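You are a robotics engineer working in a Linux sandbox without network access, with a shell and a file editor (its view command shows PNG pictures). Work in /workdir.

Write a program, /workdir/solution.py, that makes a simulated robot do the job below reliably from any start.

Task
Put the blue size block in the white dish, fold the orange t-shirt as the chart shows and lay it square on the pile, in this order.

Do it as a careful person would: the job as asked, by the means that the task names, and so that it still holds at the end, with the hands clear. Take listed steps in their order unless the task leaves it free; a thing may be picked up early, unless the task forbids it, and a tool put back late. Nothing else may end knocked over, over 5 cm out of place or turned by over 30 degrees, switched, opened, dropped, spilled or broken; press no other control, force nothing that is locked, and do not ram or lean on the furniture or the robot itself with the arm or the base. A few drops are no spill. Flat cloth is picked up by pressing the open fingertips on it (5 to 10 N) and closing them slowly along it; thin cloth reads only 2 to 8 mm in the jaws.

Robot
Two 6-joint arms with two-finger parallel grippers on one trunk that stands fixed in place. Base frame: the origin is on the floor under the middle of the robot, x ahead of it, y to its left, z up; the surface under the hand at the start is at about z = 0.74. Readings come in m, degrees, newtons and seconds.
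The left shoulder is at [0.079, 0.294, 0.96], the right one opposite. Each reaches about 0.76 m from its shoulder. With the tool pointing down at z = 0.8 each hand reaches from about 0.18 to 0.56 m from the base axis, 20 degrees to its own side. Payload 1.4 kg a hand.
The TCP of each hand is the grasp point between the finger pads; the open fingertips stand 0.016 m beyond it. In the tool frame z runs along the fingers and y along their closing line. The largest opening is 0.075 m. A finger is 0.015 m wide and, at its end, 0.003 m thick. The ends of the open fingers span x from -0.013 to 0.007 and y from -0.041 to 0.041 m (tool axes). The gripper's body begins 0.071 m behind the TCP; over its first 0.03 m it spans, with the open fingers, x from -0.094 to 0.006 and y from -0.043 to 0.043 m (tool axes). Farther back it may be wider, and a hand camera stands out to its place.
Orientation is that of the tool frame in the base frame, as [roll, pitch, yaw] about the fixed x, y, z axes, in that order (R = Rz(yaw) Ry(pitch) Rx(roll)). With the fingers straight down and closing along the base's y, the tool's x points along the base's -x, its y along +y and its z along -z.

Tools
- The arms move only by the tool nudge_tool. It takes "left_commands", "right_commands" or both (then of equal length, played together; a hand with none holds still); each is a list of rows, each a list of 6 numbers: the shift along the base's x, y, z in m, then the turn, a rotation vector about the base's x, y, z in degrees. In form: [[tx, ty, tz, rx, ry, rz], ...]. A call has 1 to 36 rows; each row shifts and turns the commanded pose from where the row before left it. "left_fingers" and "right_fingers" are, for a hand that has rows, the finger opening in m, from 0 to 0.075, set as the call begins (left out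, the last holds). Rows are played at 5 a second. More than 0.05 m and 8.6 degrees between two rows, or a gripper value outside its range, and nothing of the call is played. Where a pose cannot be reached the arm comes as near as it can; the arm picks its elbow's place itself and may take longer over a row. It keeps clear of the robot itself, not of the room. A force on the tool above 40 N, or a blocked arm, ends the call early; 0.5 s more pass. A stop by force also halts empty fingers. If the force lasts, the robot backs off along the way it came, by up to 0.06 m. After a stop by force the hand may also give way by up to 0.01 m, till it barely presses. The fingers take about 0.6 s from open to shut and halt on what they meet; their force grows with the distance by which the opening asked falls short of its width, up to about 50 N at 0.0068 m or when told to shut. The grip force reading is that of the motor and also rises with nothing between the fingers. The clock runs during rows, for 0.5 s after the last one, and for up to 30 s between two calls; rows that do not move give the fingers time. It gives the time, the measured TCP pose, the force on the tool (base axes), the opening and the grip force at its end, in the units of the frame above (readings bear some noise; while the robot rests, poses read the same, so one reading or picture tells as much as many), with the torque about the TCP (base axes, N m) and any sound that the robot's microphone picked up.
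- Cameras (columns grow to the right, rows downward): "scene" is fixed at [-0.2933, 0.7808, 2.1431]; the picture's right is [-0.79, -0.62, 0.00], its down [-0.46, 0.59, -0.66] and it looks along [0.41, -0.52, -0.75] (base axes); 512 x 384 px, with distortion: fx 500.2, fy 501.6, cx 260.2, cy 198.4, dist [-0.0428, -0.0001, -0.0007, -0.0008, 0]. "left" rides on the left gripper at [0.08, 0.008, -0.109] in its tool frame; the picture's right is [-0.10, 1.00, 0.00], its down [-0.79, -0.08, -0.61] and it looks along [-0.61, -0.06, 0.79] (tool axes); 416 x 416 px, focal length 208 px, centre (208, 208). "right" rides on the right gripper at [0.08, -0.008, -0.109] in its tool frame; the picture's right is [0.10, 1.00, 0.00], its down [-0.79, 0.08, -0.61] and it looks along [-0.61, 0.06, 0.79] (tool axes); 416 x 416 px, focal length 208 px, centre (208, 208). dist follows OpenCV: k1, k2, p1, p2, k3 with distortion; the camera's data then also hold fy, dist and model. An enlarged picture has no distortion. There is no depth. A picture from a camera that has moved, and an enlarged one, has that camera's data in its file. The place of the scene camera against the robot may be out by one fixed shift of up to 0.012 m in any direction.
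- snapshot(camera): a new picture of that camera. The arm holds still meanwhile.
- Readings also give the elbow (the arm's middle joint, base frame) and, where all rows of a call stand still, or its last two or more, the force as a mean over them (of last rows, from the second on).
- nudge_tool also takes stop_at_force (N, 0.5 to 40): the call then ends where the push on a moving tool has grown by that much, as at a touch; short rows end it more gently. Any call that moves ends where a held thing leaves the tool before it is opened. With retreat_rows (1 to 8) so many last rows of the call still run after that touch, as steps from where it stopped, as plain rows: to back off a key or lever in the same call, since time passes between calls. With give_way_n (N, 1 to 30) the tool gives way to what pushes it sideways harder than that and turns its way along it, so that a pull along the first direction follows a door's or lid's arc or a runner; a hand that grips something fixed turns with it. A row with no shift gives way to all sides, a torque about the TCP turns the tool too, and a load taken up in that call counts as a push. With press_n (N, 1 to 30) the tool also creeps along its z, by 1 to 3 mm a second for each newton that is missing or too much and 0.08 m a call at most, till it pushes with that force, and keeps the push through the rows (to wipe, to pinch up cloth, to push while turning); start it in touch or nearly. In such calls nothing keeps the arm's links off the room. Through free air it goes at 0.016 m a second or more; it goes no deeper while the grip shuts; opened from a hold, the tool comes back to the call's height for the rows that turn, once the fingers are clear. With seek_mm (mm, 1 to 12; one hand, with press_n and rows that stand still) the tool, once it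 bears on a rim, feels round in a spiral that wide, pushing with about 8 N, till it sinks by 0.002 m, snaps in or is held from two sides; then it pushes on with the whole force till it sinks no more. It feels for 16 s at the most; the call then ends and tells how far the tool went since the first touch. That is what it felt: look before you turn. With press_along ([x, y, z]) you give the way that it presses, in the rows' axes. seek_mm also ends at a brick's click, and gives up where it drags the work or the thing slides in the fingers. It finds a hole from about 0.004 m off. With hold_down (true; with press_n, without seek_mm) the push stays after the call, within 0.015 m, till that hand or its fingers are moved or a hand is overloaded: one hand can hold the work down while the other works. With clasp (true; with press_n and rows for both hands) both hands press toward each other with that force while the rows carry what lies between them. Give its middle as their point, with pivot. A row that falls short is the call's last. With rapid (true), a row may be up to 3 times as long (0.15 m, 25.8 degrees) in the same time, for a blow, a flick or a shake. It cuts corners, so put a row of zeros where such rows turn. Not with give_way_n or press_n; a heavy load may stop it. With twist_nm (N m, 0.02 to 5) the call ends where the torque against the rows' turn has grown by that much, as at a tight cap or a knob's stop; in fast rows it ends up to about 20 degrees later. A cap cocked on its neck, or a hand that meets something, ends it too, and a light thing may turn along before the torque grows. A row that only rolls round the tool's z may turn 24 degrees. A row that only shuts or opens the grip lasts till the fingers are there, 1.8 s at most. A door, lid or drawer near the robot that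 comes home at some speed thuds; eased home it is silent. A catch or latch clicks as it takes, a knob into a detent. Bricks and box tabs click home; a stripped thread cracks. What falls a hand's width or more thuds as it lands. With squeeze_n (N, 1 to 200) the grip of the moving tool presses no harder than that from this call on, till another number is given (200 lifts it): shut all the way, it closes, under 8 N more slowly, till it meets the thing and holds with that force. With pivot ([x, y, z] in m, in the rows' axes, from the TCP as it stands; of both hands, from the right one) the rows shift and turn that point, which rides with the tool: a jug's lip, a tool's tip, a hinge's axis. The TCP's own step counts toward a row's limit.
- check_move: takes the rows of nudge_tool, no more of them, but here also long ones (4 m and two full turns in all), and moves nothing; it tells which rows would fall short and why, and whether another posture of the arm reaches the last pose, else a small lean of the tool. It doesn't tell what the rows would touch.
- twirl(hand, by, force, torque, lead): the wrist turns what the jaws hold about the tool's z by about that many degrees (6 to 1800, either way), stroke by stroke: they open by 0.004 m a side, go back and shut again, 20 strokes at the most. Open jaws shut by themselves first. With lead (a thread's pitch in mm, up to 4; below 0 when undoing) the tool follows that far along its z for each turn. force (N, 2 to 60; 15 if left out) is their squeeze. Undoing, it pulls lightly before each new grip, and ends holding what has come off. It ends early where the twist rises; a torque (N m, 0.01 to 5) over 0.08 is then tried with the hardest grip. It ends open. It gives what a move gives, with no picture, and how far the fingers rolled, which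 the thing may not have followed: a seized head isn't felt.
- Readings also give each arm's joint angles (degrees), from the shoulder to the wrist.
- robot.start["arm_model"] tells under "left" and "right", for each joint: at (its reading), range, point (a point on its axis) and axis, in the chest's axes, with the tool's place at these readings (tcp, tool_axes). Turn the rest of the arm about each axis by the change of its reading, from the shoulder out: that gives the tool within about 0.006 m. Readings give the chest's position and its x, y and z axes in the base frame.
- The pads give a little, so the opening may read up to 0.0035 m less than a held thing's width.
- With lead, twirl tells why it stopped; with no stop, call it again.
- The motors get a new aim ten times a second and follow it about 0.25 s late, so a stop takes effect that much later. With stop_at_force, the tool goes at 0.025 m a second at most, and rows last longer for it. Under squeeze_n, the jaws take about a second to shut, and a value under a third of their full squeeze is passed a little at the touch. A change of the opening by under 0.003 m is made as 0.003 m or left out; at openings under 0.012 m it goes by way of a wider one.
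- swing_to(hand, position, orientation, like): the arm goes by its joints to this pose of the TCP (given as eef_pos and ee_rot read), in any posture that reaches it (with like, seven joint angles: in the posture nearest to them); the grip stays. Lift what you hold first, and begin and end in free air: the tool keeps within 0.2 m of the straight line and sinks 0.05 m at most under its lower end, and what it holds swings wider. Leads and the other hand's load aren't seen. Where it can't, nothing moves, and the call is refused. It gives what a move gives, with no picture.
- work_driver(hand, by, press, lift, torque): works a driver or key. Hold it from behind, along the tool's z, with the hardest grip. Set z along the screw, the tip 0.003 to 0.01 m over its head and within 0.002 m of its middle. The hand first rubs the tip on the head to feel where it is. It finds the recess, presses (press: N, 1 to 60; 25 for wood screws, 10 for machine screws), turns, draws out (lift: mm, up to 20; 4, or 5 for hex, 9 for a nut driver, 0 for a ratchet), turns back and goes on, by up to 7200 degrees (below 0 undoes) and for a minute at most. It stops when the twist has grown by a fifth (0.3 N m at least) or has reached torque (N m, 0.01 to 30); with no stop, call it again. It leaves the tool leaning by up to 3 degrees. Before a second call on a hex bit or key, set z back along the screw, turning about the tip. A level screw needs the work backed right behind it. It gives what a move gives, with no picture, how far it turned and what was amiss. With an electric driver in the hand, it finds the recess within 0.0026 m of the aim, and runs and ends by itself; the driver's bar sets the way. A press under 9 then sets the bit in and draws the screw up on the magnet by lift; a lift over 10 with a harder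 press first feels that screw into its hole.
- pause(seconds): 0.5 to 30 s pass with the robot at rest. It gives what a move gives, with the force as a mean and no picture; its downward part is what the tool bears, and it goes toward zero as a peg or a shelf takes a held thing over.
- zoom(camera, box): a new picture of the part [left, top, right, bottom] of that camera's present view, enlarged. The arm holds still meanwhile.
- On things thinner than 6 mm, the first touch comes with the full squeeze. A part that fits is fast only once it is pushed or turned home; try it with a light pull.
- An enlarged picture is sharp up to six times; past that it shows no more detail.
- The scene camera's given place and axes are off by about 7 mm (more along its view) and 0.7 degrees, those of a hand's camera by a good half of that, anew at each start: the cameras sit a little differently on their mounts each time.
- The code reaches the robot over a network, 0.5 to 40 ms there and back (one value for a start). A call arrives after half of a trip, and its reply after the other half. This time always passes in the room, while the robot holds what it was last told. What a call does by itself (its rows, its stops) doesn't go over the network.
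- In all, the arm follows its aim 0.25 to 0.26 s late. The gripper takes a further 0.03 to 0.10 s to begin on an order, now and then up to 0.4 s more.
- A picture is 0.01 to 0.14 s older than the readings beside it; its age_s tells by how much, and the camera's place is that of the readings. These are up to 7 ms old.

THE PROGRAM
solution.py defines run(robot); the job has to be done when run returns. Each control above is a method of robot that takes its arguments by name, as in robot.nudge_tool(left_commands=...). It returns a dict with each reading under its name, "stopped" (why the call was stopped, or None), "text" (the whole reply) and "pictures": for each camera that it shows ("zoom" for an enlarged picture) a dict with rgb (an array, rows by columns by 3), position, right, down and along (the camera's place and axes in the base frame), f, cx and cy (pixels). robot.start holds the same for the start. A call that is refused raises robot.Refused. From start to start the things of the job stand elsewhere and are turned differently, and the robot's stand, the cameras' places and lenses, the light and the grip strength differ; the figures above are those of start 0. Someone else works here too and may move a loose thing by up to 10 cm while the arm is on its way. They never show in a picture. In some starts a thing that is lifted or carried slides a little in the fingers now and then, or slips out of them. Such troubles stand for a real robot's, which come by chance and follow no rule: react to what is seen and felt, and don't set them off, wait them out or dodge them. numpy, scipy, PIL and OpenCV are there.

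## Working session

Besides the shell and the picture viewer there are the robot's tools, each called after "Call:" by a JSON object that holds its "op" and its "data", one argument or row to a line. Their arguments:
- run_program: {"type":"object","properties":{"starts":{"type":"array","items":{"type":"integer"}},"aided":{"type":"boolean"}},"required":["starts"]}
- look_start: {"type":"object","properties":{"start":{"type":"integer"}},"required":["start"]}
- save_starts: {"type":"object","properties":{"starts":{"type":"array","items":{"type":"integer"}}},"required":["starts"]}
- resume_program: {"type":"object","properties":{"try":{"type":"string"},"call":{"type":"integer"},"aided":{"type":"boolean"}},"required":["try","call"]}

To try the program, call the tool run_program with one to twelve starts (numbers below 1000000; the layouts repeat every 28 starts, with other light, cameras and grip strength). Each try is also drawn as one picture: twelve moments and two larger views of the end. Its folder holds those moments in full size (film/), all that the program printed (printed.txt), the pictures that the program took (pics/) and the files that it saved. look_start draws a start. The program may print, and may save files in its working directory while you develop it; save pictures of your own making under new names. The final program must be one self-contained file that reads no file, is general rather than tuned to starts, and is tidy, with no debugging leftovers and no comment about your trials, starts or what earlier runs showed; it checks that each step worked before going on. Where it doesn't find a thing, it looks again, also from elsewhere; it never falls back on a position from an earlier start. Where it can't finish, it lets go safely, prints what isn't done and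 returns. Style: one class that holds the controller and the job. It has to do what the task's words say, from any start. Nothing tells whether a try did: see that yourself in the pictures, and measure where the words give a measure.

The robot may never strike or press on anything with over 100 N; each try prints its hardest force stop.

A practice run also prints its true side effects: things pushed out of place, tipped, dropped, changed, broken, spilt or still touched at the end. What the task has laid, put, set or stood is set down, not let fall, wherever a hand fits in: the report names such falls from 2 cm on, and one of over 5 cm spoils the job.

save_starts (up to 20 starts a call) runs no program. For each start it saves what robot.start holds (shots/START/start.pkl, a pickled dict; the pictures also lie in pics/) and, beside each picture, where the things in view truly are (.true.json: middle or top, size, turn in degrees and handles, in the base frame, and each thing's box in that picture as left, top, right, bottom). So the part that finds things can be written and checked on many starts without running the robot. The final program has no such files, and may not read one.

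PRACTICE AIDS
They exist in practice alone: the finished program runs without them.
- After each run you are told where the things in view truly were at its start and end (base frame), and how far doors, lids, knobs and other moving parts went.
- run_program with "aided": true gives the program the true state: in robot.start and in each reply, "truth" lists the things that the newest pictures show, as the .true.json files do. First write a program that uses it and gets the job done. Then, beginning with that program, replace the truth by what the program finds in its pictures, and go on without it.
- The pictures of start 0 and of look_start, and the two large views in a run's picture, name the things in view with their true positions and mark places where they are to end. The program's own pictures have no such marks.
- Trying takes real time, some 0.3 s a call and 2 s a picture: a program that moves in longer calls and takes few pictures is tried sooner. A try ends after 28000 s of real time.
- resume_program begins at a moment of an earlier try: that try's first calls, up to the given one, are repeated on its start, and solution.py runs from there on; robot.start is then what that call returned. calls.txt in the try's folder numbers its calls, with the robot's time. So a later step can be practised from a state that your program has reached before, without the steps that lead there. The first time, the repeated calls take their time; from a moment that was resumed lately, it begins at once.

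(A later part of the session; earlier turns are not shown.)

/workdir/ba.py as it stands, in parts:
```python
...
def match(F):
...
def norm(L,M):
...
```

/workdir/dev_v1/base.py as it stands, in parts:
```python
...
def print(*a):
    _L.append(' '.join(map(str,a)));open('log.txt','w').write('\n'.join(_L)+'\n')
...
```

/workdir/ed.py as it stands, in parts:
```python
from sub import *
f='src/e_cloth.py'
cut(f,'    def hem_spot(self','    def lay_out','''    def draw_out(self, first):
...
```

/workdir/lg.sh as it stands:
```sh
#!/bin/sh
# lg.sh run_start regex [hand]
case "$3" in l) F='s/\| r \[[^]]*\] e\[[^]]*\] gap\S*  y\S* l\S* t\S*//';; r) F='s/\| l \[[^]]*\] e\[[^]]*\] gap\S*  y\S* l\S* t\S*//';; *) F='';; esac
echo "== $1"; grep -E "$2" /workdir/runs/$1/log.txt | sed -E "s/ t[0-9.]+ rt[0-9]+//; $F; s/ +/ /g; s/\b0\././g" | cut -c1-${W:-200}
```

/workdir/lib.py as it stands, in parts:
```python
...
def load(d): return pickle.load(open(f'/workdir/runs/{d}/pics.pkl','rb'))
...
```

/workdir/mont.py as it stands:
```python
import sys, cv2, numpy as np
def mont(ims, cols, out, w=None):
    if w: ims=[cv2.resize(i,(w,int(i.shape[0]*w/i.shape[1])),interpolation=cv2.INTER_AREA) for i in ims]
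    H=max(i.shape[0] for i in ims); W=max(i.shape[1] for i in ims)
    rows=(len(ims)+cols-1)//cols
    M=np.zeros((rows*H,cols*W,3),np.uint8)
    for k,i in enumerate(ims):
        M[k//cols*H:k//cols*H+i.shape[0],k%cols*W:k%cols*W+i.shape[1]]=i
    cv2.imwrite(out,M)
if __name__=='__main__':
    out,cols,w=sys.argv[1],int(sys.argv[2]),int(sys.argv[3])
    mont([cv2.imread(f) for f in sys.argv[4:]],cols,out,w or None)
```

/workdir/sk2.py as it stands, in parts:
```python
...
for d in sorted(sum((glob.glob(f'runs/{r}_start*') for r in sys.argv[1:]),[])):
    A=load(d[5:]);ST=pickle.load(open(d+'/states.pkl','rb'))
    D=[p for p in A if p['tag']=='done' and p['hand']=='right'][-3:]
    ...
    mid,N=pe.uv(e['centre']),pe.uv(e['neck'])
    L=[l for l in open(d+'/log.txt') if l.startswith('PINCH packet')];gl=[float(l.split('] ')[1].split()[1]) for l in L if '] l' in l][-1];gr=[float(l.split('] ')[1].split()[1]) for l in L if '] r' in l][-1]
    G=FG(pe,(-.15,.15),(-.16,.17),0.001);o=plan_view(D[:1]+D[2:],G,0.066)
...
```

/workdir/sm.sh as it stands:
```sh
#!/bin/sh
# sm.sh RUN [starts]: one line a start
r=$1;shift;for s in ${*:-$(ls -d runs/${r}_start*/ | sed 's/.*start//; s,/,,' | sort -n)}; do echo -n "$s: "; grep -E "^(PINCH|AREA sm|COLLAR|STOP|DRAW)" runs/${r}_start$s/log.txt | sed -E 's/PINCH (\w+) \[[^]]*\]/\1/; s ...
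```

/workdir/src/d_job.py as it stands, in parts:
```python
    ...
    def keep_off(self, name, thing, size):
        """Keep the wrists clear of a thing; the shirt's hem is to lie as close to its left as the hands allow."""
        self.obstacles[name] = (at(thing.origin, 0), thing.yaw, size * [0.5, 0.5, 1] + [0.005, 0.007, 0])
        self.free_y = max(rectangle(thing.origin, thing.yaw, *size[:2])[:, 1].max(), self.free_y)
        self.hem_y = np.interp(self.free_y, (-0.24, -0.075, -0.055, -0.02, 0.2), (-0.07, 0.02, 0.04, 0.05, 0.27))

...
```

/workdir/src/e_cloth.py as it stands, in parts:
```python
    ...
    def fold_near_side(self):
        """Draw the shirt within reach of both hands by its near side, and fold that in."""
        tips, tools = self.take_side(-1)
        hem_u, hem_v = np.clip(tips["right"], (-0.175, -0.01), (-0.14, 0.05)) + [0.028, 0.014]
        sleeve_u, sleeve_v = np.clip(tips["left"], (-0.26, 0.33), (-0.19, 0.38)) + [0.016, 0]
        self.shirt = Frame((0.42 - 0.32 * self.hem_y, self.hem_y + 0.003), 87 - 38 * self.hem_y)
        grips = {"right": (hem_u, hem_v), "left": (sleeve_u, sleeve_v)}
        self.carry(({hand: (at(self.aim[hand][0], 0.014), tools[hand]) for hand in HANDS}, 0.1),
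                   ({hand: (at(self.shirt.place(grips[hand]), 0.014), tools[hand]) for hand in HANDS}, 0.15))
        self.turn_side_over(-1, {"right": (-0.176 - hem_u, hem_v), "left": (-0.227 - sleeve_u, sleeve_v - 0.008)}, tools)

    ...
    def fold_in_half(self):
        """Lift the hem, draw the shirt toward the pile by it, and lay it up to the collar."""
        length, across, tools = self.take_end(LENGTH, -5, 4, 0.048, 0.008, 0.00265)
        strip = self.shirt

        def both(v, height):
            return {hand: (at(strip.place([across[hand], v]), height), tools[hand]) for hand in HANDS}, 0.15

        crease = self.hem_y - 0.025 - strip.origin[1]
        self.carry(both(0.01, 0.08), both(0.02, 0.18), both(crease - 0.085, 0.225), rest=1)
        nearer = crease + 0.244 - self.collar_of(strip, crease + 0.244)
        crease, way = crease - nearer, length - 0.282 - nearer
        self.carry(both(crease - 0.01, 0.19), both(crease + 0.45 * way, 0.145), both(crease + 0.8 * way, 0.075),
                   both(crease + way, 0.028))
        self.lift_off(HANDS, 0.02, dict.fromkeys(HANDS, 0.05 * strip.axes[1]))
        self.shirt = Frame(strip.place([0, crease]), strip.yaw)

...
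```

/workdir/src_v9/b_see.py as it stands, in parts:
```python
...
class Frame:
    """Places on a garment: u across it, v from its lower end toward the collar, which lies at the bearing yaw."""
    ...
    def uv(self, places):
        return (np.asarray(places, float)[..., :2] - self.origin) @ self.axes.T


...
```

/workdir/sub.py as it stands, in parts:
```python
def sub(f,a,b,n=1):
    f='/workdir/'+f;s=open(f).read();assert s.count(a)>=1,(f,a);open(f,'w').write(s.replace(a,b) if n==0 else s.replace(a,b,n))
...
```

```bash
cd /workdir && python3 - <<'EOF'
from lib import *
R=[]
for d in sorted(glob.glob('runs/044_*')+glob.glob('runs/039_*')):
    L=[l for l in open(d+'/log.txt') if l.strip().startswith('flat truth')]
    if not L: continue
    c=np.array(eval(L[0][L[0].index('[['):L[0].index(']]')+2]))[:,:2]
    A=[p for p in load(d[5:]) if p['tag']=='flat'][:3];ST=pickle.load(open(d+'/states.pkl','rb'))
    n=[k for k in sorted(ST) if ST[k]['state']['tag']=='flat'];st=ST[n[7]]['state'];F=Frame(*st['shirt'][1:])
    R.append(F.uv(c).ravel()*1000)
R=np.array(R);print(np.median(R,0).round(),R.std(0).round())
EOF
```

```text
[ 145.   10. -171.   -4. -245.  350.  202.  396.    6.  468.] [28. 16. 10.  9. 11. 11. 12.  9.  3.  3.]
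```

```bash
cd /workdir && cat > sk3.py <<'EOF'
from lib import *
import re
R,cols,names=pickle.load(open('sk2.pkl','rb'));X=[]
for n in names:
    d='runs/'+n.replace('_','_start');L=[l for l in open(d+'/log.txt') if re.match(r'#\d+ \S+ \S+ packet ',l)]
    def P(l): return [np.array(m.split(),float) for m in re.findall(r'\| [lr] \[(.*?)\]',l)],re.findall(r' y(-?\d+) l(-?\d+) t(-?\d+)',l),re.findall(r' e\[(.*?)\]',l)
    k=[i for i,l in enumerate(L) if P(l)[0][0][2]>1.0 and P(l)[0][0][1]<P(l)[0][1][1]+0.25 and P(l)[0][1][0]>0.4][-1]
    p,a,e=P(L[k]);X.append([(p[0][2]-p[1][2])*1000,float(a[0][1]),float(a[0][2]),float(a[1][1]),np.linalg.norm(p[0]-p[1])*1000,np.linalg.norm(p[0][:2]-[.06,.3])*1000])
    print(n,p[0],p[1],a,e,R[len(X)-1,[cols.index(c) for c in('N','mid','dv','N0')]].round())
X=np.array(X);print(X.mean(0),X.std(0))
for t in('N','mid'):
  y=R[:,cols.index(t)];B=R[:,[cols.index('dv'),cols.index('N0')]]
  for k in range(X.shape[1]):
    A=np.c_[np.ones(len(y)),B,X[:,k]];c=np.linalg.lstsq(A,y,rcond=None)[0];print(t,k,c,(y-A@c).std().round(1))
EOF
python3 sk3.py | cut -c1-200
```

```text
034_101 [ 0.548 -0.206  1.032] [ 0.498 -0.359  1.029] [('39', '16', '-58'), ('58', '28', '-4')] ['-7 -5  2', '-5  5 -1'] [10.  6. -2. 16.]
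034_84 [0.483 0.053 1.027] [ 0.494 -0.12   1.029] [('58', '1', '-15'), ('79', '26', '-4')] [' 3 -2 -3', '-5  1 -2'] [ 14.   5. -10.  18.]
034_85 [ 0.463 -0.017  1.03 ] [ 0.503 -0.175  1.027] [('69', '-5', '-17'), ('88', '28', '-8')] ['3 0 0', '-6  2 -3'] [-20. -11.  -1.  23.]
034_86 [ 0.631 -0.12   1.034] [ 0.61  -0.261  1.024] [('50', '16', '-61'), ('59', '38', '-16')] ['-4 -3  4', '-5 10 -7'] [ 5. -1.  0. 20.]
034_87 [0.494 0.015 1.029] [ 0.529 -0.142  1.027] [('68', '-1', '-23'), ('80', '30', '-11')] [' 0 -2 -1', '-8  2 -3'] [-4. -7. -5. 27.]
034_88 [ 0.468 -0.139  1.031] [ 0.499 -0.276  1.03 ] [('67', '-12', '-33'), ('82', '28', '-11')] ['-1 -4  1', '-5  6 -1'] [ 6.  1. -5. 30.]
034_89 [ 0.486 -0.083  1.03 ] [ 0.472 -0.234  1.029] [('50', '1', '-33'), ('71', '27', '-4')] ['-2 -1  0', '-5  4 -1'] [-16.  -6.  -7.  31.]
034_90 [ 0.559 -0.047  1.033] [ 0.55  -0.193  1.028] [('52', '4', '-38'), ('70', '32', '-8')] ['-3 -2  3', '-7  5 -2'] [-25. -12.  -4.  38.]
034_92 [ 0.53  -0.174  1.033] [ 0.502 -0.326  1.029] [('45', '8', '-52'), ('65', '27', '-4')] ['-3 -4  3', '-4  5 -1'] [  4.   7. -10.  38.]
034_95 [ 0.483 -0.022  1.031] [ 0.56  -0.165  1.029] [('80', '-10', '-19'), ('94', '32', '-19')] [' 6 -1  0', '-7  4 -1'] [-10.  -5. -17.  41.]
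034_97 [ 0.463 -0.063  1.033] [ 0.487 -0.229  1.03 ] [('63', '-7', '-28'), ('84', '28', '-5')] [' 1 -5  2', '-4  7 -1'] [ 22.   7. -16.   6.]
039_102 [ 0.638 -0.032  1.029] [ 0.587 -0.197  1.025] [('41', '28', '-52'), ('56', '36', '-9')] ['-5 -3 -1', '-5  3 -6'] [-15.   0.   7.  21.]
039_112 [0.479 0.05  1.027] [ 0.491 -0.118  1.026] [('57', '1', '-16'), ('82', '27', '-3')] [' 0 -4 -3', '-4  2 -4'] [  8.   4. -21.  33.]
039_118 [ 0.559 -0.054  1.032] [ 0.553 -0.199  1.03 ] [('53', '4', '-39'), ('70', '33', '-9')] ['-6 -6  2', '-7  7  0'] [ 4. -4.  2.  9.]
039_119 [ 0.549 -0.111  1.031] [ 0.544 -0.275  1.029] [('54', '9', '-45'), ('62', '31', '-11')] ['-4  0  1', '-7  7 -1'] [ 1. -8. -5. 11.]
039_121 [ 0.569 -0.161  1.035] [ 0.568 -0.306  1.027] [('56', '-2', '-52'), ('69', '32', '-12')] ['-4 -7  5', '-7 11 -4'] [-5. -4. -8. 36.]
039_122 [ 0.547 -0.189  1.031] [ 0.521 -0.318  1.039] [('42', '11', '-55'), ('60', '30', '-4')] ['-4  2  1', ' 5 22 10'] [-12.  -9.   2.  15.]
039_124 [ 0.484 -0.104  1.034] [ 0.472 -0.267  1.03 ] [('51', '-0', '-34'), ('73', '26', '-3')] ['-1 -3  3', '-3  4  0'] [ 8. -4. -4. 13.]
039_126 [ 0.494 -0.056  1.027] [ 0.528 -0.217  1.03 ] [('67', '-7', '-28'), ('85', '28', '-9')] ['-2  1 -3', '-6  3 -1'] [ 8. -5. -0. 11.]
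039_127 [ 0.527 -0.101  1.03 ] [ 0.555 -0.247  1.029] [('65', '-0', '-39'), ('67', '24', '-13')] [' 0 -3  0', '-6  6 -1'] [26.  7.  1. 11.]
039_128 [ 0.521 -0.078  1.03 ] [ 0.534 -0.225  1.03 ] [('61', '-1', '-36'), ('74', '30', '-11')] [' 0 -1  1', '-8  3  0'] [-13. -11.   4.  28.]
039_129 [ 0.546 -0.194  1.03 ] [ 0.503 -0.343  1.03 ] [('39', '14', '-56'), ('59', '28', '-5')] ['-7 -2  0', '-5  6  0'] [ 3. -5. -9. 36.]
039_131 [ 0.55  -0.125  1.032] [ 0.579 -0.275  1.028] [('65', '-9', '-47'), ('77', '33', '-17')] ['-2 -5  2', '-5  8 -2'] [-6. -2.  0.  8.]
044_140 [0.483 0.047 1.026] [ 0.494 -0.115  1.028] [('59', '1', '-17'), ('79', '26', '-4')] [' 0 -2 -3', '-6  6 -3'] [-6. -5. -2. 23.]
044_141 [ 0.459 -0.015  1.031] [ 0.507 -0.183  1.031] [('70', '-5', '-17'), ('89', '28', '-9')] [' 1 -2  1', '-5  3  0'] [ 12.   2. -16.   8.]
044_143 [0.502 0.015 1.028] [ 0.538 -0.141  1.028] [('68', '-3', '-23'), ('84', '32', '-12')] [' 1 -1 -2', '-7  4 -2'] [ -5.  -1. -12.  29.]
044_145 [ 0.487 -0.081  1.032] [ 0.473 -0.246  1.029] [('50', '1', '-33'), ('71', '28', '-5')] ['-3 -4  2', '-6  6 -1'] [-7.  1.  6. 28.]
044_147 [ 0.552 -0.111  1.031] [ 0.547 -0.269  1.029] [('55', '1', '-45'), ('68', '33', '-13')] ['-3 -3  2', '-8  7 -1'] [-5. -6.  1. 20.]
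044_149 [ 0.574 -0.161  1.026] [ 0.568 -0.312  1.028] [('55', '1', '-52'), ('69', '32', '-14')] [' 3 -1 -4', '-5  5 -3'] [ 13.   3. -26.  25.]
044_151 [ 0.482 -0.025  1.027] [ 0.564 -0.179  1.029] [('80', '-11', '-19'), ('91', '32', '-18')] [' 2  0 -3', '-6  5 -2'] [  5.  -6. -16.  17.]
044_153 [ 0.466 -0.069  1.034] [ 0.489 -0.226  1.03 ] [('63', '-6', '-28'), ('84', '27', '-5')] ['-2 -4  3', '-6  4  0'] [-9. -7.  2. 23.]
044_155 [ 0.538 -0.109  1.03 ] [ 0.559 -0.261  1.028] [('62', '-4', '-41'), ('76', '26', '-14')] [' 0 -4  0', '-9  5 -2'] [ 2.  2.  1. 19.]
044_157 [ 0.55  -0.198  1.029] [ 0.51  -0.335  1.028] [('40', '14', '-56'), ('59', '28', '-5')] ['-5 -3 -2', '-4  8 -1'] [ 2. -4. -7. 26.]
044_158 [ 0.639 -0.04   1.029] [ 0.592 -0.195  1.023] [('40', '28', '-54'), ('55', '36', '-9')] ['-9 -6 -1', '-5  7 -7'] [ 39.   9. -11.  12.]
[  1.735   2.235 -37.088  29.706 157.283 601.434] [ 3.239  9.804 14.319  3.241 10.475 70.318]
N 0 [13.077 -0.916 -0.837  0.746] 9.0
N 1 [12.662 -0.94  -0.799  0.329] 8.7
N 2 [ 5.404 -0.96  -0.805 -0.216] 8.8
N 3 [25.482 -0.854 -0.799 -0.391] 9.2
N 4 [28.687 -0.899 -0.823 -0.092] 9.2
N 5 [-10.617  -0.941  -0.808   0.04 ] 8.9
mid 0 [ 0.01  -0.32  -0.204  0.46 ] 4.7
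mid 1 [-0.084 -0.323 -0.18   0.155] 4.7
mid 2 [-2.887 -0.325 -0.182 -0.086] 4.8
mid 3 [ 6.674 -0.283 -0.18  -0.208] 4.9
mid 4 [-7.64  -0.263 -0.163  0.05 ] 4.9
mid 5 [-8.337 -0.315 -0.183  0.014] 4.8
```

```bash
cd /workdir && python3 - <<'EOF'
from sub import *
sub('src/d_job.py','(-0.24, -0.075, -0.055, -0.02, 0.2), (-0.07, 0.02','(-0.2, -0.075, -0.055, -0.02, 0.2), (-0.06, 0.02')
sub('src/e_cloth.py','''        self.shirt = Frame((0.42 - 0.32 * self.hem_y, self.hem_y + 0.003), 87 - 38 * self.hem_y)
''','''        leftward = max(self.hem_y, 0.02)
        self.shirt = Frame((0.42 - 0.32 * leftward, self.hem_y + 0.003), 87 - 38 * leftward)
''')
sub('src/e_cloth.py','crease = self.hem_y - 0.025 - strip.origin[1]','crease = max(self.hem_y - 0.025, 0) - strip.origin[1]')
EOF
./mk.sh e22 && python3 dry.py 25 9 21 4 2>&1 | cut -c1-200
for d in runs/02[6-9]_* runs/03*_start* runs/044*; do [ -f $d/log.txt ] && echo "$(grep -c ' block |' $d/log.txt)/$(grep -c ' pick |' $d/log.txt)/$(grep -c ' S1 |' $d/log.txt) ${d#runs/}"; done | sort | awk '{a[$1]=a[$1]" "$2;n[$1]++} END{for(k in a) print k,n[k],(n[k]<8?a[k]:"")}'
```

```text
25 15 243 edge 0.22 hem -0.06
9 15 241 edge 0.22 hem -0.02
21 12 240 edge 0.22 hem -0.02
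4 12 241 edge 0.157 hem -0.016
32/115/0 1  026_start1
31/3/1 1  034_start86
8/3/1 17 
2/4/1 6  026_start0 026_start18 026_start2 026_start4 026_start5 026_start9
11/6/1 9 
8/3/2 3  033_start36 039_start122 044_start140
24/16/0 1  026_start7
11/6/2 1  029_start9
13/6/1 1  029_start18
10/3/1 2  028_start6 028_start8
9/3/1 7  027_start7 029_start10 029_start7 030_start7 034_start95 039_start102 039_start119
0/0/0 2  032_start35 034_start102
9/3/2 2  030_start8 044_start158
7/3/1 48 
28/3/1 1  033_start30
7/3/2 6  028_start18 028_start2 033_start41 034_start97 039_start131 044_start153
22/6/1 1  034_start101
14/6/1 2  027_start2 033_start74
4/8/1 1  026_start3
12/6/1 2  029_start3 031_start35
10/4/1 1  026_start6
```

Call:
{"op": "run_program", "data": {
  "starts": [53,81,109,49,65,116,58,114,51,47,54,91],
  "aided": true
}}

```text
start 53: the program ran to its end; ended at 406 s after 258 calls; force stops 0; side effects: none; picture: runs/050_start53/film.png
truly, at the start (base frame, m): blue size block middle [0.402, -0.352, 0.791], turned -81.0 degrees; white dish top [0.65, -0.38, 0.744], turned -90.0 degrees; orange t-shirt middle [0.437, 0.018, 0.762], its own corners (two of the hem, then the upper outer ends) [[0.393, 0.001, 0.746], [0.408, 0.014, 0.741], [0.499, -0.032, 0.741], [0.316, 0.104, 0.744]], the middle of its top edge [0.493, 0.088, 0.742], 21% lying open; folded orange t-shirt middle [0.437, -0.352, 0.771], turned -85.0 degrees; folded orange t-shirt middle [0.449, -0.345, 0.75], turned -88.0 degrees; white dish middle [0.65, -0.38, 0.751], turned -90.0 degrees
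truly, at the end (base frame, m): blue size block middle [0.646, -0.373, 0.754], turned -88.0 degrees; white dish top [0.65, -0.38, 0.744], turned -90.0 degrees; orange t-shirt middle [0.421, -0.35, 0.796], its own corners (two of the hem, then the upper outer ends) [[0.5, -0.31, 0.804], [0.531, -0.37, 0.787], [0.428, -0.33, 0.799], [0.469, -0.32, 0.8]], the middle of its top edge [0.553, -0.345, 0.783], 28% lying open; folded orange t-shirt middle [0.437, -0.352, 0.771], turned -85.0 degrees; folded orange t-shirt middle [0.449, -0.345, 0.75], turned -88.0 degrees; yellow cloth middle [0.481, 0.511, 0.755], its own corners [[0.559, 0.596, 0.743], [0.542, 0.555, 0.743], [0.391, 0.435, 0.743], [0.4, 0.599, 0.743]], 39% lying open; white dish middle [0.65, -0.38, 0.751], turned -90.0 degrees

start 81: the program ran to its end; ended at 339 s after 182 calls; force stops 0; side effects: none; picture: runs/050_start81/film.png
truly, at the start (base frame, m): blue size block middle [0.402, -0.352, 0.791], turned -81.0 degrees; white dish top [0.65, -0.38, 0.744], turned -90.0 degrees; orange t-shirt middle [0.437, 0.018, 0.762], its own corners (two of the hem, then the upper outer ends) [[0.393, 0.001, 0.746], [0.408, 0.014, 0.741], [0.499, -0.032, 0.741], [0.316, 0.104, 0.744]], the middle of its top edge [0.493, 0.088, 0.742], 21% lying open; folded orange t-shirt middle [0.437, -0.352, 0.771], turned -85.0 degrees; folded orange t-shirt middle [0.449, -0.345, 0.75], turned -88.0 degrees
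truly, at the end (base frame, m): blue size block middle [0.644, -0.375, 0.754], turned -91.0 degrees; white dish top [0.65, -0.38, 0.744], turned -90.0 degrees; orange t-shirt middle [0.425, -0.346, 0.797], its own corners (two of the hem, then the upper outer ends) [[0.505, -0.305, 0.8], [0.523, -0.382, 0.795], [0.443, -0.33, 0.812], [0.466, -0.304, 0.803]], the middle of its top edge [0.558, -0.343, 0.78], 27% lying open; folded orange t-shirt middle [0.437, -0.352, 0.771], turned -85.0 degrees; folded orange t-shirt middle [0.449, -0.345, 0.75], turned -88.0 degrees; orange dusting brush middle [0.287, 0.635, 0.782], turned -90.0 degrees; yellow cloth middle [0.482, 0.511, 0.755], its own corners [[0.558, 0.597, 0.743], [0.542, 0.556, 0.743], [0.394, 0.432, 0.743], [0.4, 0.599, 0.743]], 39% lying open; white dish middle [0.65, -0.38, 0.751], turned -90.0 degrees

start 109: the program ran to its end; ended at 120 s after 103 calls; force stops 0; side effects: none; picture: runs/050_start109/film.png
truly, at the start (base frame, m): blue size block middle [0.402, -0.352, 0.791], turned -81.0 degrees; white dish top [0.65, -0.38, 0.744], turned -90.0 degrees; orange t-shirt middle [0.437, 0.018, 0.762], its own corners (two of the hem, then the upper outer ends) [[0.393, 0.001, 0.746], [0.408, 0.014, 0.741], [0.499, -0.032, 0.741], [0.316, 0.104, 0.744]], the middle of its top edge [0.493, 0.088, 0.742], 21% lying open; folded orange t-shirt middle [0.437, -0.352, 0.771], turned -85.0 degrees; folded orange t-shirt middle [0.449, -0.345, 0.75], turned -88.0 degrees
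truly, at the end (base frame, m): blue size block middle [0.647, -0.379, 0.754], turned -88.0 degrees; white dish top [0.65, -0.38, 0.744], turned -90.0 degrees; orange t-shirt middle [0.437, 0.018, 0.762], its own corners (two of the hem, then the upper outer ends) [[0.393, 0.001, 0.746], [0.408, 0.014, 0.741], [0.499, -0.032, 0.741], [0.316, 0.104, 0.744]], the middle of its top edge [0.493, 0.088, 0.742], 21% lying open; folded orange t-shirt middle [0.437, -0.352, 0.771], turned -85.0 degrees; folded orange t-shirt middle [0.449, -0.345, 0.75], turned -88.0 degrees; yellow cloth middle [0.478, 0.519, 0.757], its own corners [[0.558, 0.597, 0.743], [0.541, 0.556, 0.743], [0.386, 0.463, 0.743], [0.402, 0.602, 0.743]], 35% lying open; orange dusting brush middle [0.287, 0.635, 0.782], turned -90.0 degrees; red oil bottle middle [0.287, 0.7, 0.784], turned -90.0 degrees
Not done: put the block in the dish, fold the shirt, lay it on the pile (the block was not found).

start 49: the program ran to its end; ended at 351 s after 205 calls; force stops 0; side effects: none; picture: runs/050_start49/film.png
truly, at the start (base frame, m): blue size block middle [0.386, -0.235, 0.791], turned -88.0 degrees; white dish top [0.653, -0.32, 0.744], turned -86.0 degrees; orange t-shirt middle [0.496, 0.094, 0.762], its own corners (two of the hem, then the upper outer ends) [[0.449, 0.096, 0.746], [0.468, 0.102, 0.741], [0.531, 0.022, 0.741], [0.421, 0.222, 0.744]], the middle of its top edge [0.576, 0.133, 0.742], 21% lying open; folded orange t-shirt middle [0.42, -0.24, 0.771], turned -92.0 degrees; folded orange t-shirt middle [0.429, -0.239, 0.75], turned -95.0 degrees; white dish middle [0.653, -0.32, 0.751], turned -86.0 degrees
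truly, at the end (base frame, m): blue size block middle [0.653, -0.318, 0.754], turned -87.0 degrees; white dish top [0.653, -0.32, 0.744], turned -86.0 degrees; orange t-shirt middle [0.404, -0.24, 0.797], its own corners (two of the hem, then the upper outer ends) [[0.479, -0.226, 0.785], [0.499, -0.299, 0.786], [0.446, -0.232, 0.805], [0.463, -0.219, 0.8]], the middle of its top edge [0.543, -0.242, 0.783], 30% lying open; folded orange t-shirt middle [0.42, -0.24, 0.771], turned -92.0 degrees; folded orange t-shirt middle [0.429, -0.239, 0.75], turned -95.0 degrees; yellow cloth middle [0.479, 0.612, 0.756], its own corners [[0.558, 0.696, 0.743], [0.541, 0.656, 0.743], [0.393, 0.54, 0.743], [0.4, 0.7, 0.743]], 39% lying open; white dish middle [0.653, -0.32, 0.751], turned -86.0 degrees

start 65: the program ran to its end; ended at 322 s after 181 calls; force stops 0; side effects: none; picture: runs/050_start65/film.png
truly, at the start (base frame, m): blue size block middle [0.365, -0.237, 0.791], turned -83.0 degrees; white dish top [0.626, -0.211, 0.744], turned -81.0 degrees; orange t-shirt middle [0.509, 0.139, 0.762], its own corners (two of the hem, then the upper outer ends) [[0.462, 0.133, 0.746], [0.48, 0.141, 0.741], [0.556, 0.074, 0.741], [0.413, 0.252, 0.744]], the middle of its top edge [0.581, 0.191, 0.742], 21% lying open; folded orange t-shirt middle [0.399, -0.239, 0.771], turned -88.0 degrees; folded orange t-shirt middle [0.408, -0.234, 0.75], turned -91.0 degrees; white dish middle [0.626, -0.211, 0.751], turned -81.0 degrees
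truly, at the end (base frame, m): blue size block middle [0.624, -0.208, 0.754], turned -82.0 degrees; white dish top [0.626, -0.211, 0.744], turned -81.0 degrees; orange t-shirt middle [0.393, -0.232, 0.797], its own corners (two of the hem, then the upper outer ends) [[0.49, -0.201, 0.788], [0.483, -0.265, 0.789], [0.431, -0.201, 0.807], [0.461, -0.2, 0.795]], the middle of its top edge [0.53, -0.238, 0.775], 28% lying open; folded orange t-shirt middle [0.399, -0.239, 0.771], turned -88.0 degrees; folded orange t-shirt middle [0.408, -0.234, 0.75], turned -91.0 degrees; yellow cloth middle [0.478, 0.616, 0.757], its own corners [[0.558, 0.696, 0.743], [0.541, 0.656, 0.743], [0.39, 0.56, 0.743], [0.402, 0.702, 0.743]], 36% lying open; white dish middle [0.626, -0.211, 0.751], turned -81.0 degrees

start 116: the program ran to its end; ended at 324 s after 177 calls; force stops 3, the hardest at 40 N; side effects: none; picture: runs/050_start116/film.png
truly, at the start (base frame, m): blue size block middle [0.293, -0.258, 0.791], turned -72.0 degrees; white dish top [0.56, -0.222, 0.744], turned -91.0 degrees; orange t-shirt middle [0.365, 0.081, 0.762], its own corners (two of the hem, then the upper outer ends) [[0.321, 0.098, 0.746], [0.341, 0.097, 0.741], [0.378, 0.002, 0.741], [0.332, 0.226, 0.743]], the middle of its top edge [0.454, 0.095, 0.742], 21% lying open; folded orange t-shirt middle [0.327, -0.253, 0.771], turned -77.0 degrees; folded orange t-shirt middle [0.338, -0.24, 0.75], turned -79.0 degrees; white dish middle [0.56, -0.222, 0.751], turned -91.0 degrees; folding chart middle [0.733, -0.221, 0.873], turned -93.0 degrees
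truly, at the end (base frame, m): blue size block middle [0.558, -0.218, 0.754], turned -89.0 degrees; white dish top [0.56, -0.222, 0.744], turned -91.0 degrees; orange t-shirt middle [0.324, -0.259, 0.797], its own corners (two of the hem, then the upper outer ends) [[0.403, -0.205, 0.786], [0.432, -0.271, 0.789], [0.346, -0.243, 0.797], [0.377, -0.227, 0.8]], the middle of its top edge [0.455, -0.246, 0.774], 27% lying open; folded orange t-shirt middle [0.327, -0.253, 0.771], turned -77.0 degrees; folded orange t-shirt middle [0.338, -0.24, 0.75], turned -79.0 degrees; yellow cloth middle [0.378, 0.615, 0.757], its own corners [[0.458, 0.696, 0.743], [0.441, 0.656, 0.743], [0.293, 0.563, 0.743], [0.302, 0.702, 0.743]], 37% lying open; orange dusting brush middle [0.187, 0.735, 0.782], turned -90.0 degrees; white dish middle [0.56, -0.222, 0.751], turned -91.0 degrees

start 58: the program ran to its end; ended at 342 s after 191 calls; force stops 0; side effects: none; picture: runs/050_start58/film.png
truly, at the start (base frame, m): blue size block middle [0.42, -0.169, 0.791], turned -93.0 degrees; white dish top [0.694, -0.183, 0.744], turned -83.0 degrees; orange t-shirt middle [0.589, 0.2, 0.762], its own corners (two of the hem, then the upper outer ends) [[0.545, 0.216, 0.746], [0.565, 0.216, 0.741], [0.603, 0.121, 0.741], [0.555, 0.344, 0.743]], the middle of its top edge [0.678, 0.215, 0.742], 21% lying open; folded orange t-shirt middle [0.454, -0.176, 0.771], turned -97.0 degrees; folded orange t-shirt middle [0.463, -0.18, 0.75], turned -100.0 degrees; white dish middle [0.694, -0.183, 0.751], turned -83.0 degrees
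truly, at the end (base frame, m): blue size block middle [0.696, -0.175, 0.754], turned -72.0 degrees; white dish top [0.694, -0.183, 0.744], turned -83.0 degrees; orange t-shirt middle [0.448, -0.178, 0.795], its own corners (two of the hem, then the upper outer ends) [[0.54, -0.155, 0.794], [0.544, -0.229, 0.785], [0.474, -0.204, 0.789], [0.51, -0.152, 0.792]], the middle of its top edge [0.58, -0.206, 0.773], 30% lying open; folded orange t-shirt middle [0.454, -0.176, 0.771], turned -97.0 degrees; folded orange t-shirt middle [0.463, -0.18, 0.75], turned -100.0 degrees; white dish middle [0.694, -0.183, 0.751], turned -83.0 degrees

start 114: the program ran to its end; ended at 334 s after 189 calls; force stops 0; side effects: none; picture: runs/050_start114/film.png
truly, at the start (base frame, m): blue size block middle [0.42, -0.168, 0.791], turned -93.0 degrees; white dish top [0.694, -0.183, 0.744], turned -83.0 degrees; orange t-shirt middle [0.589, 0.2, 0.762], its own corners (two of the hem, then the upper outer ends) [[0.545, 0.216, 0.746], [0.565, 0.216, 0.741], [0.603, 0.121, 0.741], [0.555, 0.345, 0.743]], the middle of its top edge [0.678, 0.215, 0.742], 21% lying open; folded orange t-shirt middle [0.454, -0.176, 0.771], turned -97.0 degrees; folded orange t-shirt middle [0.463, -0.18, 0.75], turned -100.0 degrees
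truly, at the end (base frame, m): blue size block middle [0.699, -0.174, 0.754], turned -64.0 degrees; white dish top [0.695, -0.182, 0.744], turned -84.0 degrees; orange t-shirt middle [0.45, -0.181, 0.796], its own corners (two of the hem, then the upper outer ends) [[0.541, -0.145, 0.796], [0.542, -0.26, 0.788], [0.495, -0.188, 0.789], [0.512, -0.134, 0.795]], the middle of its top edge [0.578, -0.203, 0.773], 29% lying open; folded orange t-shirt middle [0.454, -0.176, 0.771], turned -97.0 degrees; folded orange t-shirt middle [0.463, -0.18, 0.75], turned -100.0 degrees; white dish middle [0.695, -0.182, 0.751], turned -84.0 degrees

start 51: the program ran to its end; ended at 329 s after 179 calls; force stops 0; side effects: none; picture: runs/050_start51/film.png
truly, at the start (base frame, m): blue size block middle [0.341, -0.214, 0.791], turned -86.0 degrees; white dish top [0.593, -0.216, 0.744], turned -96.0 degrees; orange t-shirt middle [0.398, 0.174, 0.762], its own corners (two of the hem, then the upper outer ends) [[0.351, 0.167, 0.746], [0.369, 0.176, 0.741], [0.446, 0.11, 0.741], [0.3, 0.285, 0.743]], the middle of its top edge [0.469, 0.228, 0.742], 21% lying open; folded orange t-shirt middle [0.375, -0.218, 0.771], turned -91.0 degrees; folded orange t-shirt middle [0.384, -0.216, 0.75], turned -94.0 degrees; white dish middle [0.593, -0.216, 0.751], turned -96.0 degrees
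truly, at the end (base frame, m): blue size block middle [0.593, -0.209, 0.754], turned -96.0 degrees; white dish top [0.593, -0.216, 0.744], turned -96.0 degrees; orange t-shirt middle [0.372, -0.217, 0.797], its own corners (two of the hem, then the upper outer ends) [[0.47, -0.202, 0.796], [0.479, -0.255, 0.788], [0.417, -0.201, 0.805], [0.433, -0.181, 0.799]], the middle of its top edge [0.493, -0.226, 0.781], 27% lying open; folded orange t-shirt middle [0.375, -0.218, 0.771], turned -91.0 degrees; folded orange t-shirt middle [0.384, -0.216, 0.75], turned -94.0 degrees; yellow cloth middle [0.427, 0.669, 0.757], its own corners [[0.507, 0.747, 0.743], [0.491, 0.706, 0.743], [0.336, 0.613, 0.743], [0.352, 0.752, 0.743]], 35% lying open; white dish middle [0.593, -0.216, 0.751], turned -96.0 degrees

start 47: the program ran to its end; ended at 144 s after 77 calls; force stops 0; side effects: none; picture: runs/050_start47/film.png
truly, at the start (base frame, m): blue size block middle [0.368, -0.236, 0.791], turned -72.0 degrees; white dish top [0.637, -0.224, 0.744], turned -103.0 degrees; orange t-shirt middle [0.492, 0.221, 0.762], its own corners (two of the hem, then the upper outer ends) [[0.445, 0.229, 0.746], [0.465, 0.232, 0.741], [0.519, 0.146, 0.741], [0.432, 0.357, 0.743]], the middle of its top edge [0.576, 0.252, 0.742], 21% lying open; folded orange t-shirt middle [0.403, -0.232, 0.771], turned -77.0 degrees; folded orange t-shirt middle [0.413, -0.219, 0.75], turned -79.0 degrees
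truly, at the end (base frame, m): blue size block middle [0.633, -0.22, 0.754], turned -105.0 degrees; orange t-shirt middle [0.465, 0.282, 0.747], its own corners (two of the hem, then the upper outer ends) [[0.363, 0.359, 0.757], [0.338, 0.072, 0.777], [0.248, 0.362, 0.741], [0.7, 0.375, 0.754]], the middle of its top edge [0.511, 0.46, 0.742], 60% lying open; folded orange t-shirt middle [0.403, -0.232, 0.771], turned -77.0 degrees; folded orange t-shirt middle [0.413, -0.219, 0.75], turned -79.0 degrees; yellow cloth middle [0.478, 0.669, 0.757], its own corners [[0.558, 0.747, 0.743], [0.541, 0.706, 0.743], [0.386, 0.613, 0.743], [0.402, 0.752, 0.743]], 35% lying open
Not done: fold the shirt, lay it on the pile (the shirt slipped out of the fingers).

start 54: the program ran to its end; ended at 326 s after 182 calls; force stops 0; side effects: none; picture: runs/050_start54/film.png
truly, at the start (base frame, m): blue size block middle [0.363, -0.209, 0.791], turned -78.0 degrees; white dish top [0.642, -0.213, 0.744], turned -111.0 degrees; orange t-shirt middle [0.474, 0.148, 0.762], its own corners (two of the hem, then the upper outer ends) [[0.431, 0.167, 0.746], [0.45, 0.165, 0.741], [0.483, 0.069, 0.741], [0.448, 0.295, 0.743]], the middle of its top edge [0.563, 0.158, 0.742], 21% lying open; folded orange t-shirt middle [0.398, -0.208, 0.771], turned -83.0 degrees; folded orange t-shirt middle [0.41, -0.197, 0.75], turned -85.0 degrees; white dish middle [0.642, -0.213, 0.751], turned -111.0 degrees
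truly, at the end (base frame, m): blue size block middle [0.639, -0.209, 0.754], turned -112.0 degrees; white dish top [0.642, -0.213, 0.744], turned -111.0 degrees; orange t-shirt middle [0.394, -0.207, 0.797], its own corners (two of the hem, then the upper outer ends) [[0.487, -0.179, 0.804], [0.501, -0.22, 0.785], [0.418, -0.195, 0.794], [0.434, -0.14, 0.797]], the middle of its top edge [0.519, -0.198, 0.779], 28% lying open; folded orange t-shirt middle [0.398, -0.208, 0.771], turned -83.0 degrees; folded orange t-shirt middle [0.41, -0.197, 0.75], turned -85.0 degrees; white dish middle [0.642, -0.213, 0.751], turned -111.0 degrees

start 91: the program ran to its end; ended at 325 s after 194 calls; force stops 0; side effects: none; picture: runs/050_start91/film.png
truly, at the start (base frame, m): blue size block middle [0.348, -0.192, 0.791], turned -85.0 degrees; white dish top [0.622, -0.335, 0.744], turned -112.0 degrees; orange t-shirt middle [0.416, 0.055, 0.762], its own corners (two of the hem, then the upper outer ends) [[0.369, 0.053, 0.746], [0.387, 0.06, 0.741], [0.457, -0.014, 0.741], [0.33, 0.176, 0.744]], the middle of its top edge [0.492, 0.101, 0.742], 21% lying open; folded orange t-shirt middle [0.383, -0.195, 0.771], turned -90.0 degrees; folded orange t-shirt middle [0.392, -0.191, 0.75], turned -92.0 degrees; white dish middle [0.622, -0.335, 0.751], turned -112.0 degrees
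truly, at the end (base frame, m): blue size block middle [0.618, -0.326, 0.754], turned -113.0 degrees; white dish top [0.622, -0.335, 0.744], turned -112.0 degrees; orange t-shirt middle [0.373, -0.192, 0.797], its own corners (two of the hem, then the upper outer ends) [[0.476, -0.172, 0.792], [0.484, -0.234, 0.788], [0.381, -0.169, 0.807], [0.44, -0.159, 0.792]], the middle of its top edge [0.498, -0.209, 0.784], 26% lying open; folded orange t-shirt middle [0.383, -0.195, 0.771], turned -90.0 degrees; folded orange t-shirt middle [0.392, -0.191, 0.75], turned -92.0 degrees; white dish middle [0.622, -0.335, 0.751], turned -112.0 degrees
```

```bash
cd /workdir && ./sm.sh 050; python3 m2.py 050; ./lg.sh 050_start47 '^#.* (shake|tip|lay_out|H1|spread|letgo)|PINCH|STOP|TROUBLE' | tail -22
```

```text
47: sh 3.2,DRAW,sh 3.2,H1 1.8,
49: sh 4.2,DRAW,sh 2.6,STOP lay_out out of reach,H1 .0,H1 2.7,A.166,A.167,flat 2.9 3.4,one 1.8 2.6,st 5.1,st 3.7, [.283 .276] .276,pk 6.2,pk 6.9,
51: sh 4.2,DRAW,sh 4.4,H1 2.1,A.162,A.168,flat 2.9 3.9,one 3.6 2.6,st 3.9,st 5.5, [.29 .29] .283,pk 7.3,pk 7.0,
53: sh 3.2,DRAW,sh 3.0,H1 2.1,A.162,A.166,flat 3.4 3.4,one 3.8 3.0,st 4.5,st 4.0, [.324 .318] .315,pk 6.9,pk 7.2,STOP pk out of reach,
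54: sh 3.0,DRAW,sh 3.5,H1 1.8,A.164,A.166,flat 2.3 3.0,one 3.7 2.8,st 3.2,st 3.5, [.27  .281] .278,pk 6.9,pk 6.7,
58: sh 3.8,DRAW,STOP sh out of reach,sh 2.7,H1 1.9,A.165,A.167,flat 3.0 3.0,one 3.2 2.4,st 3.8,st 5.1, [.229 .229] .229,pk 7.0,pk 7.0,
65: sh 2.8,DRAW,sh 3.4,H1 2.8,A.15,A.16,flat 2.8 3.1,one 5.3 2.7,st 4.1,st 4.1, [.293 .295] .296,pk 5.7,pk 6.6,
81: sh 3.6,DRAW,sh 3.1,H1 2.0,A.17,A.171,flat 2.7 3.9,one 3.2 3.1,st 3.7,st 5.3, [.33  .318] .325,pk 6.6,pk 7.1,STOP pk out of reach,
91: sh 3.4,DRAW,sh 2.0,sh 4.4,H1 2.0,A.166,A.17,flat 3.4 2.7,one 3.7 3.1,st 5.1,st 4.4, [.263 .264] .262,pk 6.5,pk 7.1,
109: 
114: sh 4.2,DRAW,sh 3.5,H1 1.9,A.165,A.17,flat 3.4 3.1,one 4.3 1.9,st 3.0,st 4.3, [.229 .226] .228,pk 5.4,pk 7.3,
116: sh 3.1,DRAW,STOP sh stopped in row 5 (left hand): the fo,STOP sh stopped in row 8 (left hand): the fo,STOP sh stopped in row 12 (left hand): the f,sh 3.1,H1 2.4,A.16,A.168,flat 4.8 3.1,one 2.4 3.1,st 3.7,st 4.8, [.292 .293] .29,pk 7.1,pk 7.1,
start47 not done
start49 mid [1, -16] N [-2, 123] out [-16, 2] [0, -14] [-2, -35] [0, -16] top 823 len 0.25 l7/6.2 r7/6.9
start51 mid [-1, -3] N [6, 118] out [-8, -17] [-15, -17] [-12, -14] [1, -14] top 821 len 0.243 l6/7.3 r7/7.0
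start53 mid [-3, -16] N [3, 116] out [-7, 1] [-13, -5] [-8, -18] [-10, -18] top 822 len 0.246 l6/6.9 r6/7.2
start54 mid [-1, -4] N [5, 121] out [-11, -12] [-2, -25] [-13, -8] [-2, -15] top 821 len 0.243 l5/6.9 r9/6.7
start58 mid [3, -6] N [14, 129] out [-8, -13] [9, -20] [-18, -6] [0, 0] top 818 len 0.25 l5/7.0 r7/7.0
start65 mid [-7, -6] N [4, 131] out [-7, -19] [-15, -14] [-28, 11] [-6, -13] top 821 len 0.251 l5/5.7 r6/6.6
start81 mid [-7, -11] N [2, 121] out [-6, -8] [-28, -7] [-15, -2] [-1, -29] top 821 len 0.249 l6/6.6 r5/7.1
start91 mid [-3, -10] N [14, 115] out [-7, -16] [-11, -14] [-20, -8] [-3, -20] top 822 len 0.253 l5/6.5 r7/7.1
start109 not done
start114 mid [5, -3] N [12, 126] out [-11, -10] [3, -26] [-26, 1] [6, -2] top 818 len 0.256 l6/5.4 r7/7.3
start116 mid [5, -4] N [22, 126] out [-26, -12] [-4, -20] [-27, -1] [6, -10] top 822 len 0.248 l6/7.1 r7/7.1
#52 shake | l [.379 .552 .928] e[-1 -4 4] gap3.2 y-0 l-0 t-0 | r [ .249 -.281 .983] e[-1 -1 -2] gap74.9 y30 l-0 t-0 
#53 tip | l [.378 .554 .929] e[-2 -2 4] gap3.2 y0 l0 t-0 | r [.324 .08 .902] e[ 0 -2 -1] gap74.9 y76 l24 t-0 
#54 tip | l [.378 .554 .929] e[-2 -2 4] gap3.2 y0 l0 t-0 | r [.324 .08 .902] e[ 0 -2 -1] gap74.9 y76 l24 t-0 
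#56 tip | l [.378 .554 .929] e[-2 -2 4] gap3.2 y0 l0 t-0 | r [.309 .091 .905] e[0 0 2] gap74.9 y37 l24 t0 
#58 shake | l [.378 .554 .929] e[-2 -2 4] gap3.2 y0 l0 t-0 | r [.363 .085 .743] e[-1 1 10] gap47.9 y88 l0 t-0 
#59 shake | l [.378 .554 .929] e[-2 -2 4] gap3.2 y0 l0 t-0 | r [.367 .085 .743] e[3 2 8] gap3.2 y88 l1 t-1 
PINCH shake [.048 .007] r 3.2 y88 l1 t-1 F8
#60 lay_out | l [.301 .629 1.138] e[ 2 -7 -2] gap3.2 y16 l27 t20 | r [.279 .095 1.135] e[-1 3 -4] gap3.2 y52 l38 t4 
#61 lay_out | l [.249 .726 1.073] e[ 1 -4 -2] gap3.2 y13 l16 t23 | r [.226 .203 1.077] e[-2 2 2] gap3.2 y48 l37 t18 
#62 lay_out | l [.721 .446 .762] e[-2 1 2] gap2.8 y-26 l40 t28 | r [.369 .057 .763] e[0 5 3] gap3.2 y50 l1 t0 
#63 lay_out | l [.724 .446 .879] e[1 2 0] gap74.9 y-26 l43 t33 | r [.369 .054 .761] e[-1 3 1] gap3.2 y50 l1 t0 
#66 H1 | l [.364 .366 .868] e[-2 0 -2] gap74.9 y-0 l-0 t0 | r [.369 .054 .761] e[-1 3 1] gap3.2 y50 l1 t0 
#68 H1 | l [.378 .36 .743] e[ 0 0 10] gap25.5 y-42 l0 t0 | r [.368 .054 .761] e[-1 3 1] gap3.2 y50 l0 t0 
#69 H1 | l [.379 .361 .744] e[1 0 4] gap25.5 y-42 l0 t0 | r [.368 .054 .76 ] e[-1 3 1] gap3.2 y50 l0 t0 
#70 H1 | l [.379 .361 .744] e[1 0 5] gap1.8 y-42 l-0 t0 | r [.368 .054 .76 ] e[-1 3 1] gap3.2 y50 l0 t0 
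PINCH H1 [.026 .003] l 1.8 y-42 l-0 t0 F3
#71 H1 | l [.622 .019 .756] e[-2 2 2] gap1.0 y-40 l36 t2 | r [.342 .012 .752] e[-1 2 -3] gap3.2 y49 l8 t1 
TROUBLE <run_path>.Trouble: the shirt slipped out of the fingers
#72 letgo | l [.379 .358 .807] e[ 1 -2 -3] gap1.0 y-41 l0 t-0 | r [.364 .082 .81 ] e[ 0 -1 4] gap3.2 y88 l1 t-1 
#73 letgo | l [.38 .358 .749] e[ 2 -2 1] gap1.0 y-41 l1 t-0 | r [.365 .084 .753] e[0 0 9] gap3.2 y88 l1 t-1 
#74 letgo | l [.376 .359 .836] e[-1 -2 -1] gap74.9 y-42 l0 t-0 | r [.364 .081 .835] e[ 0 -3 1] gap74.9 y88 l2 t-2 
#75 letgo | l [.322 .398 1.008] e[ 2 -2 -1] gap74.9 y-0 l5 t2 | r [ .253 -.283 .988] e[ 2 -3 3] gap74.9 y30 l0 t-1 
```

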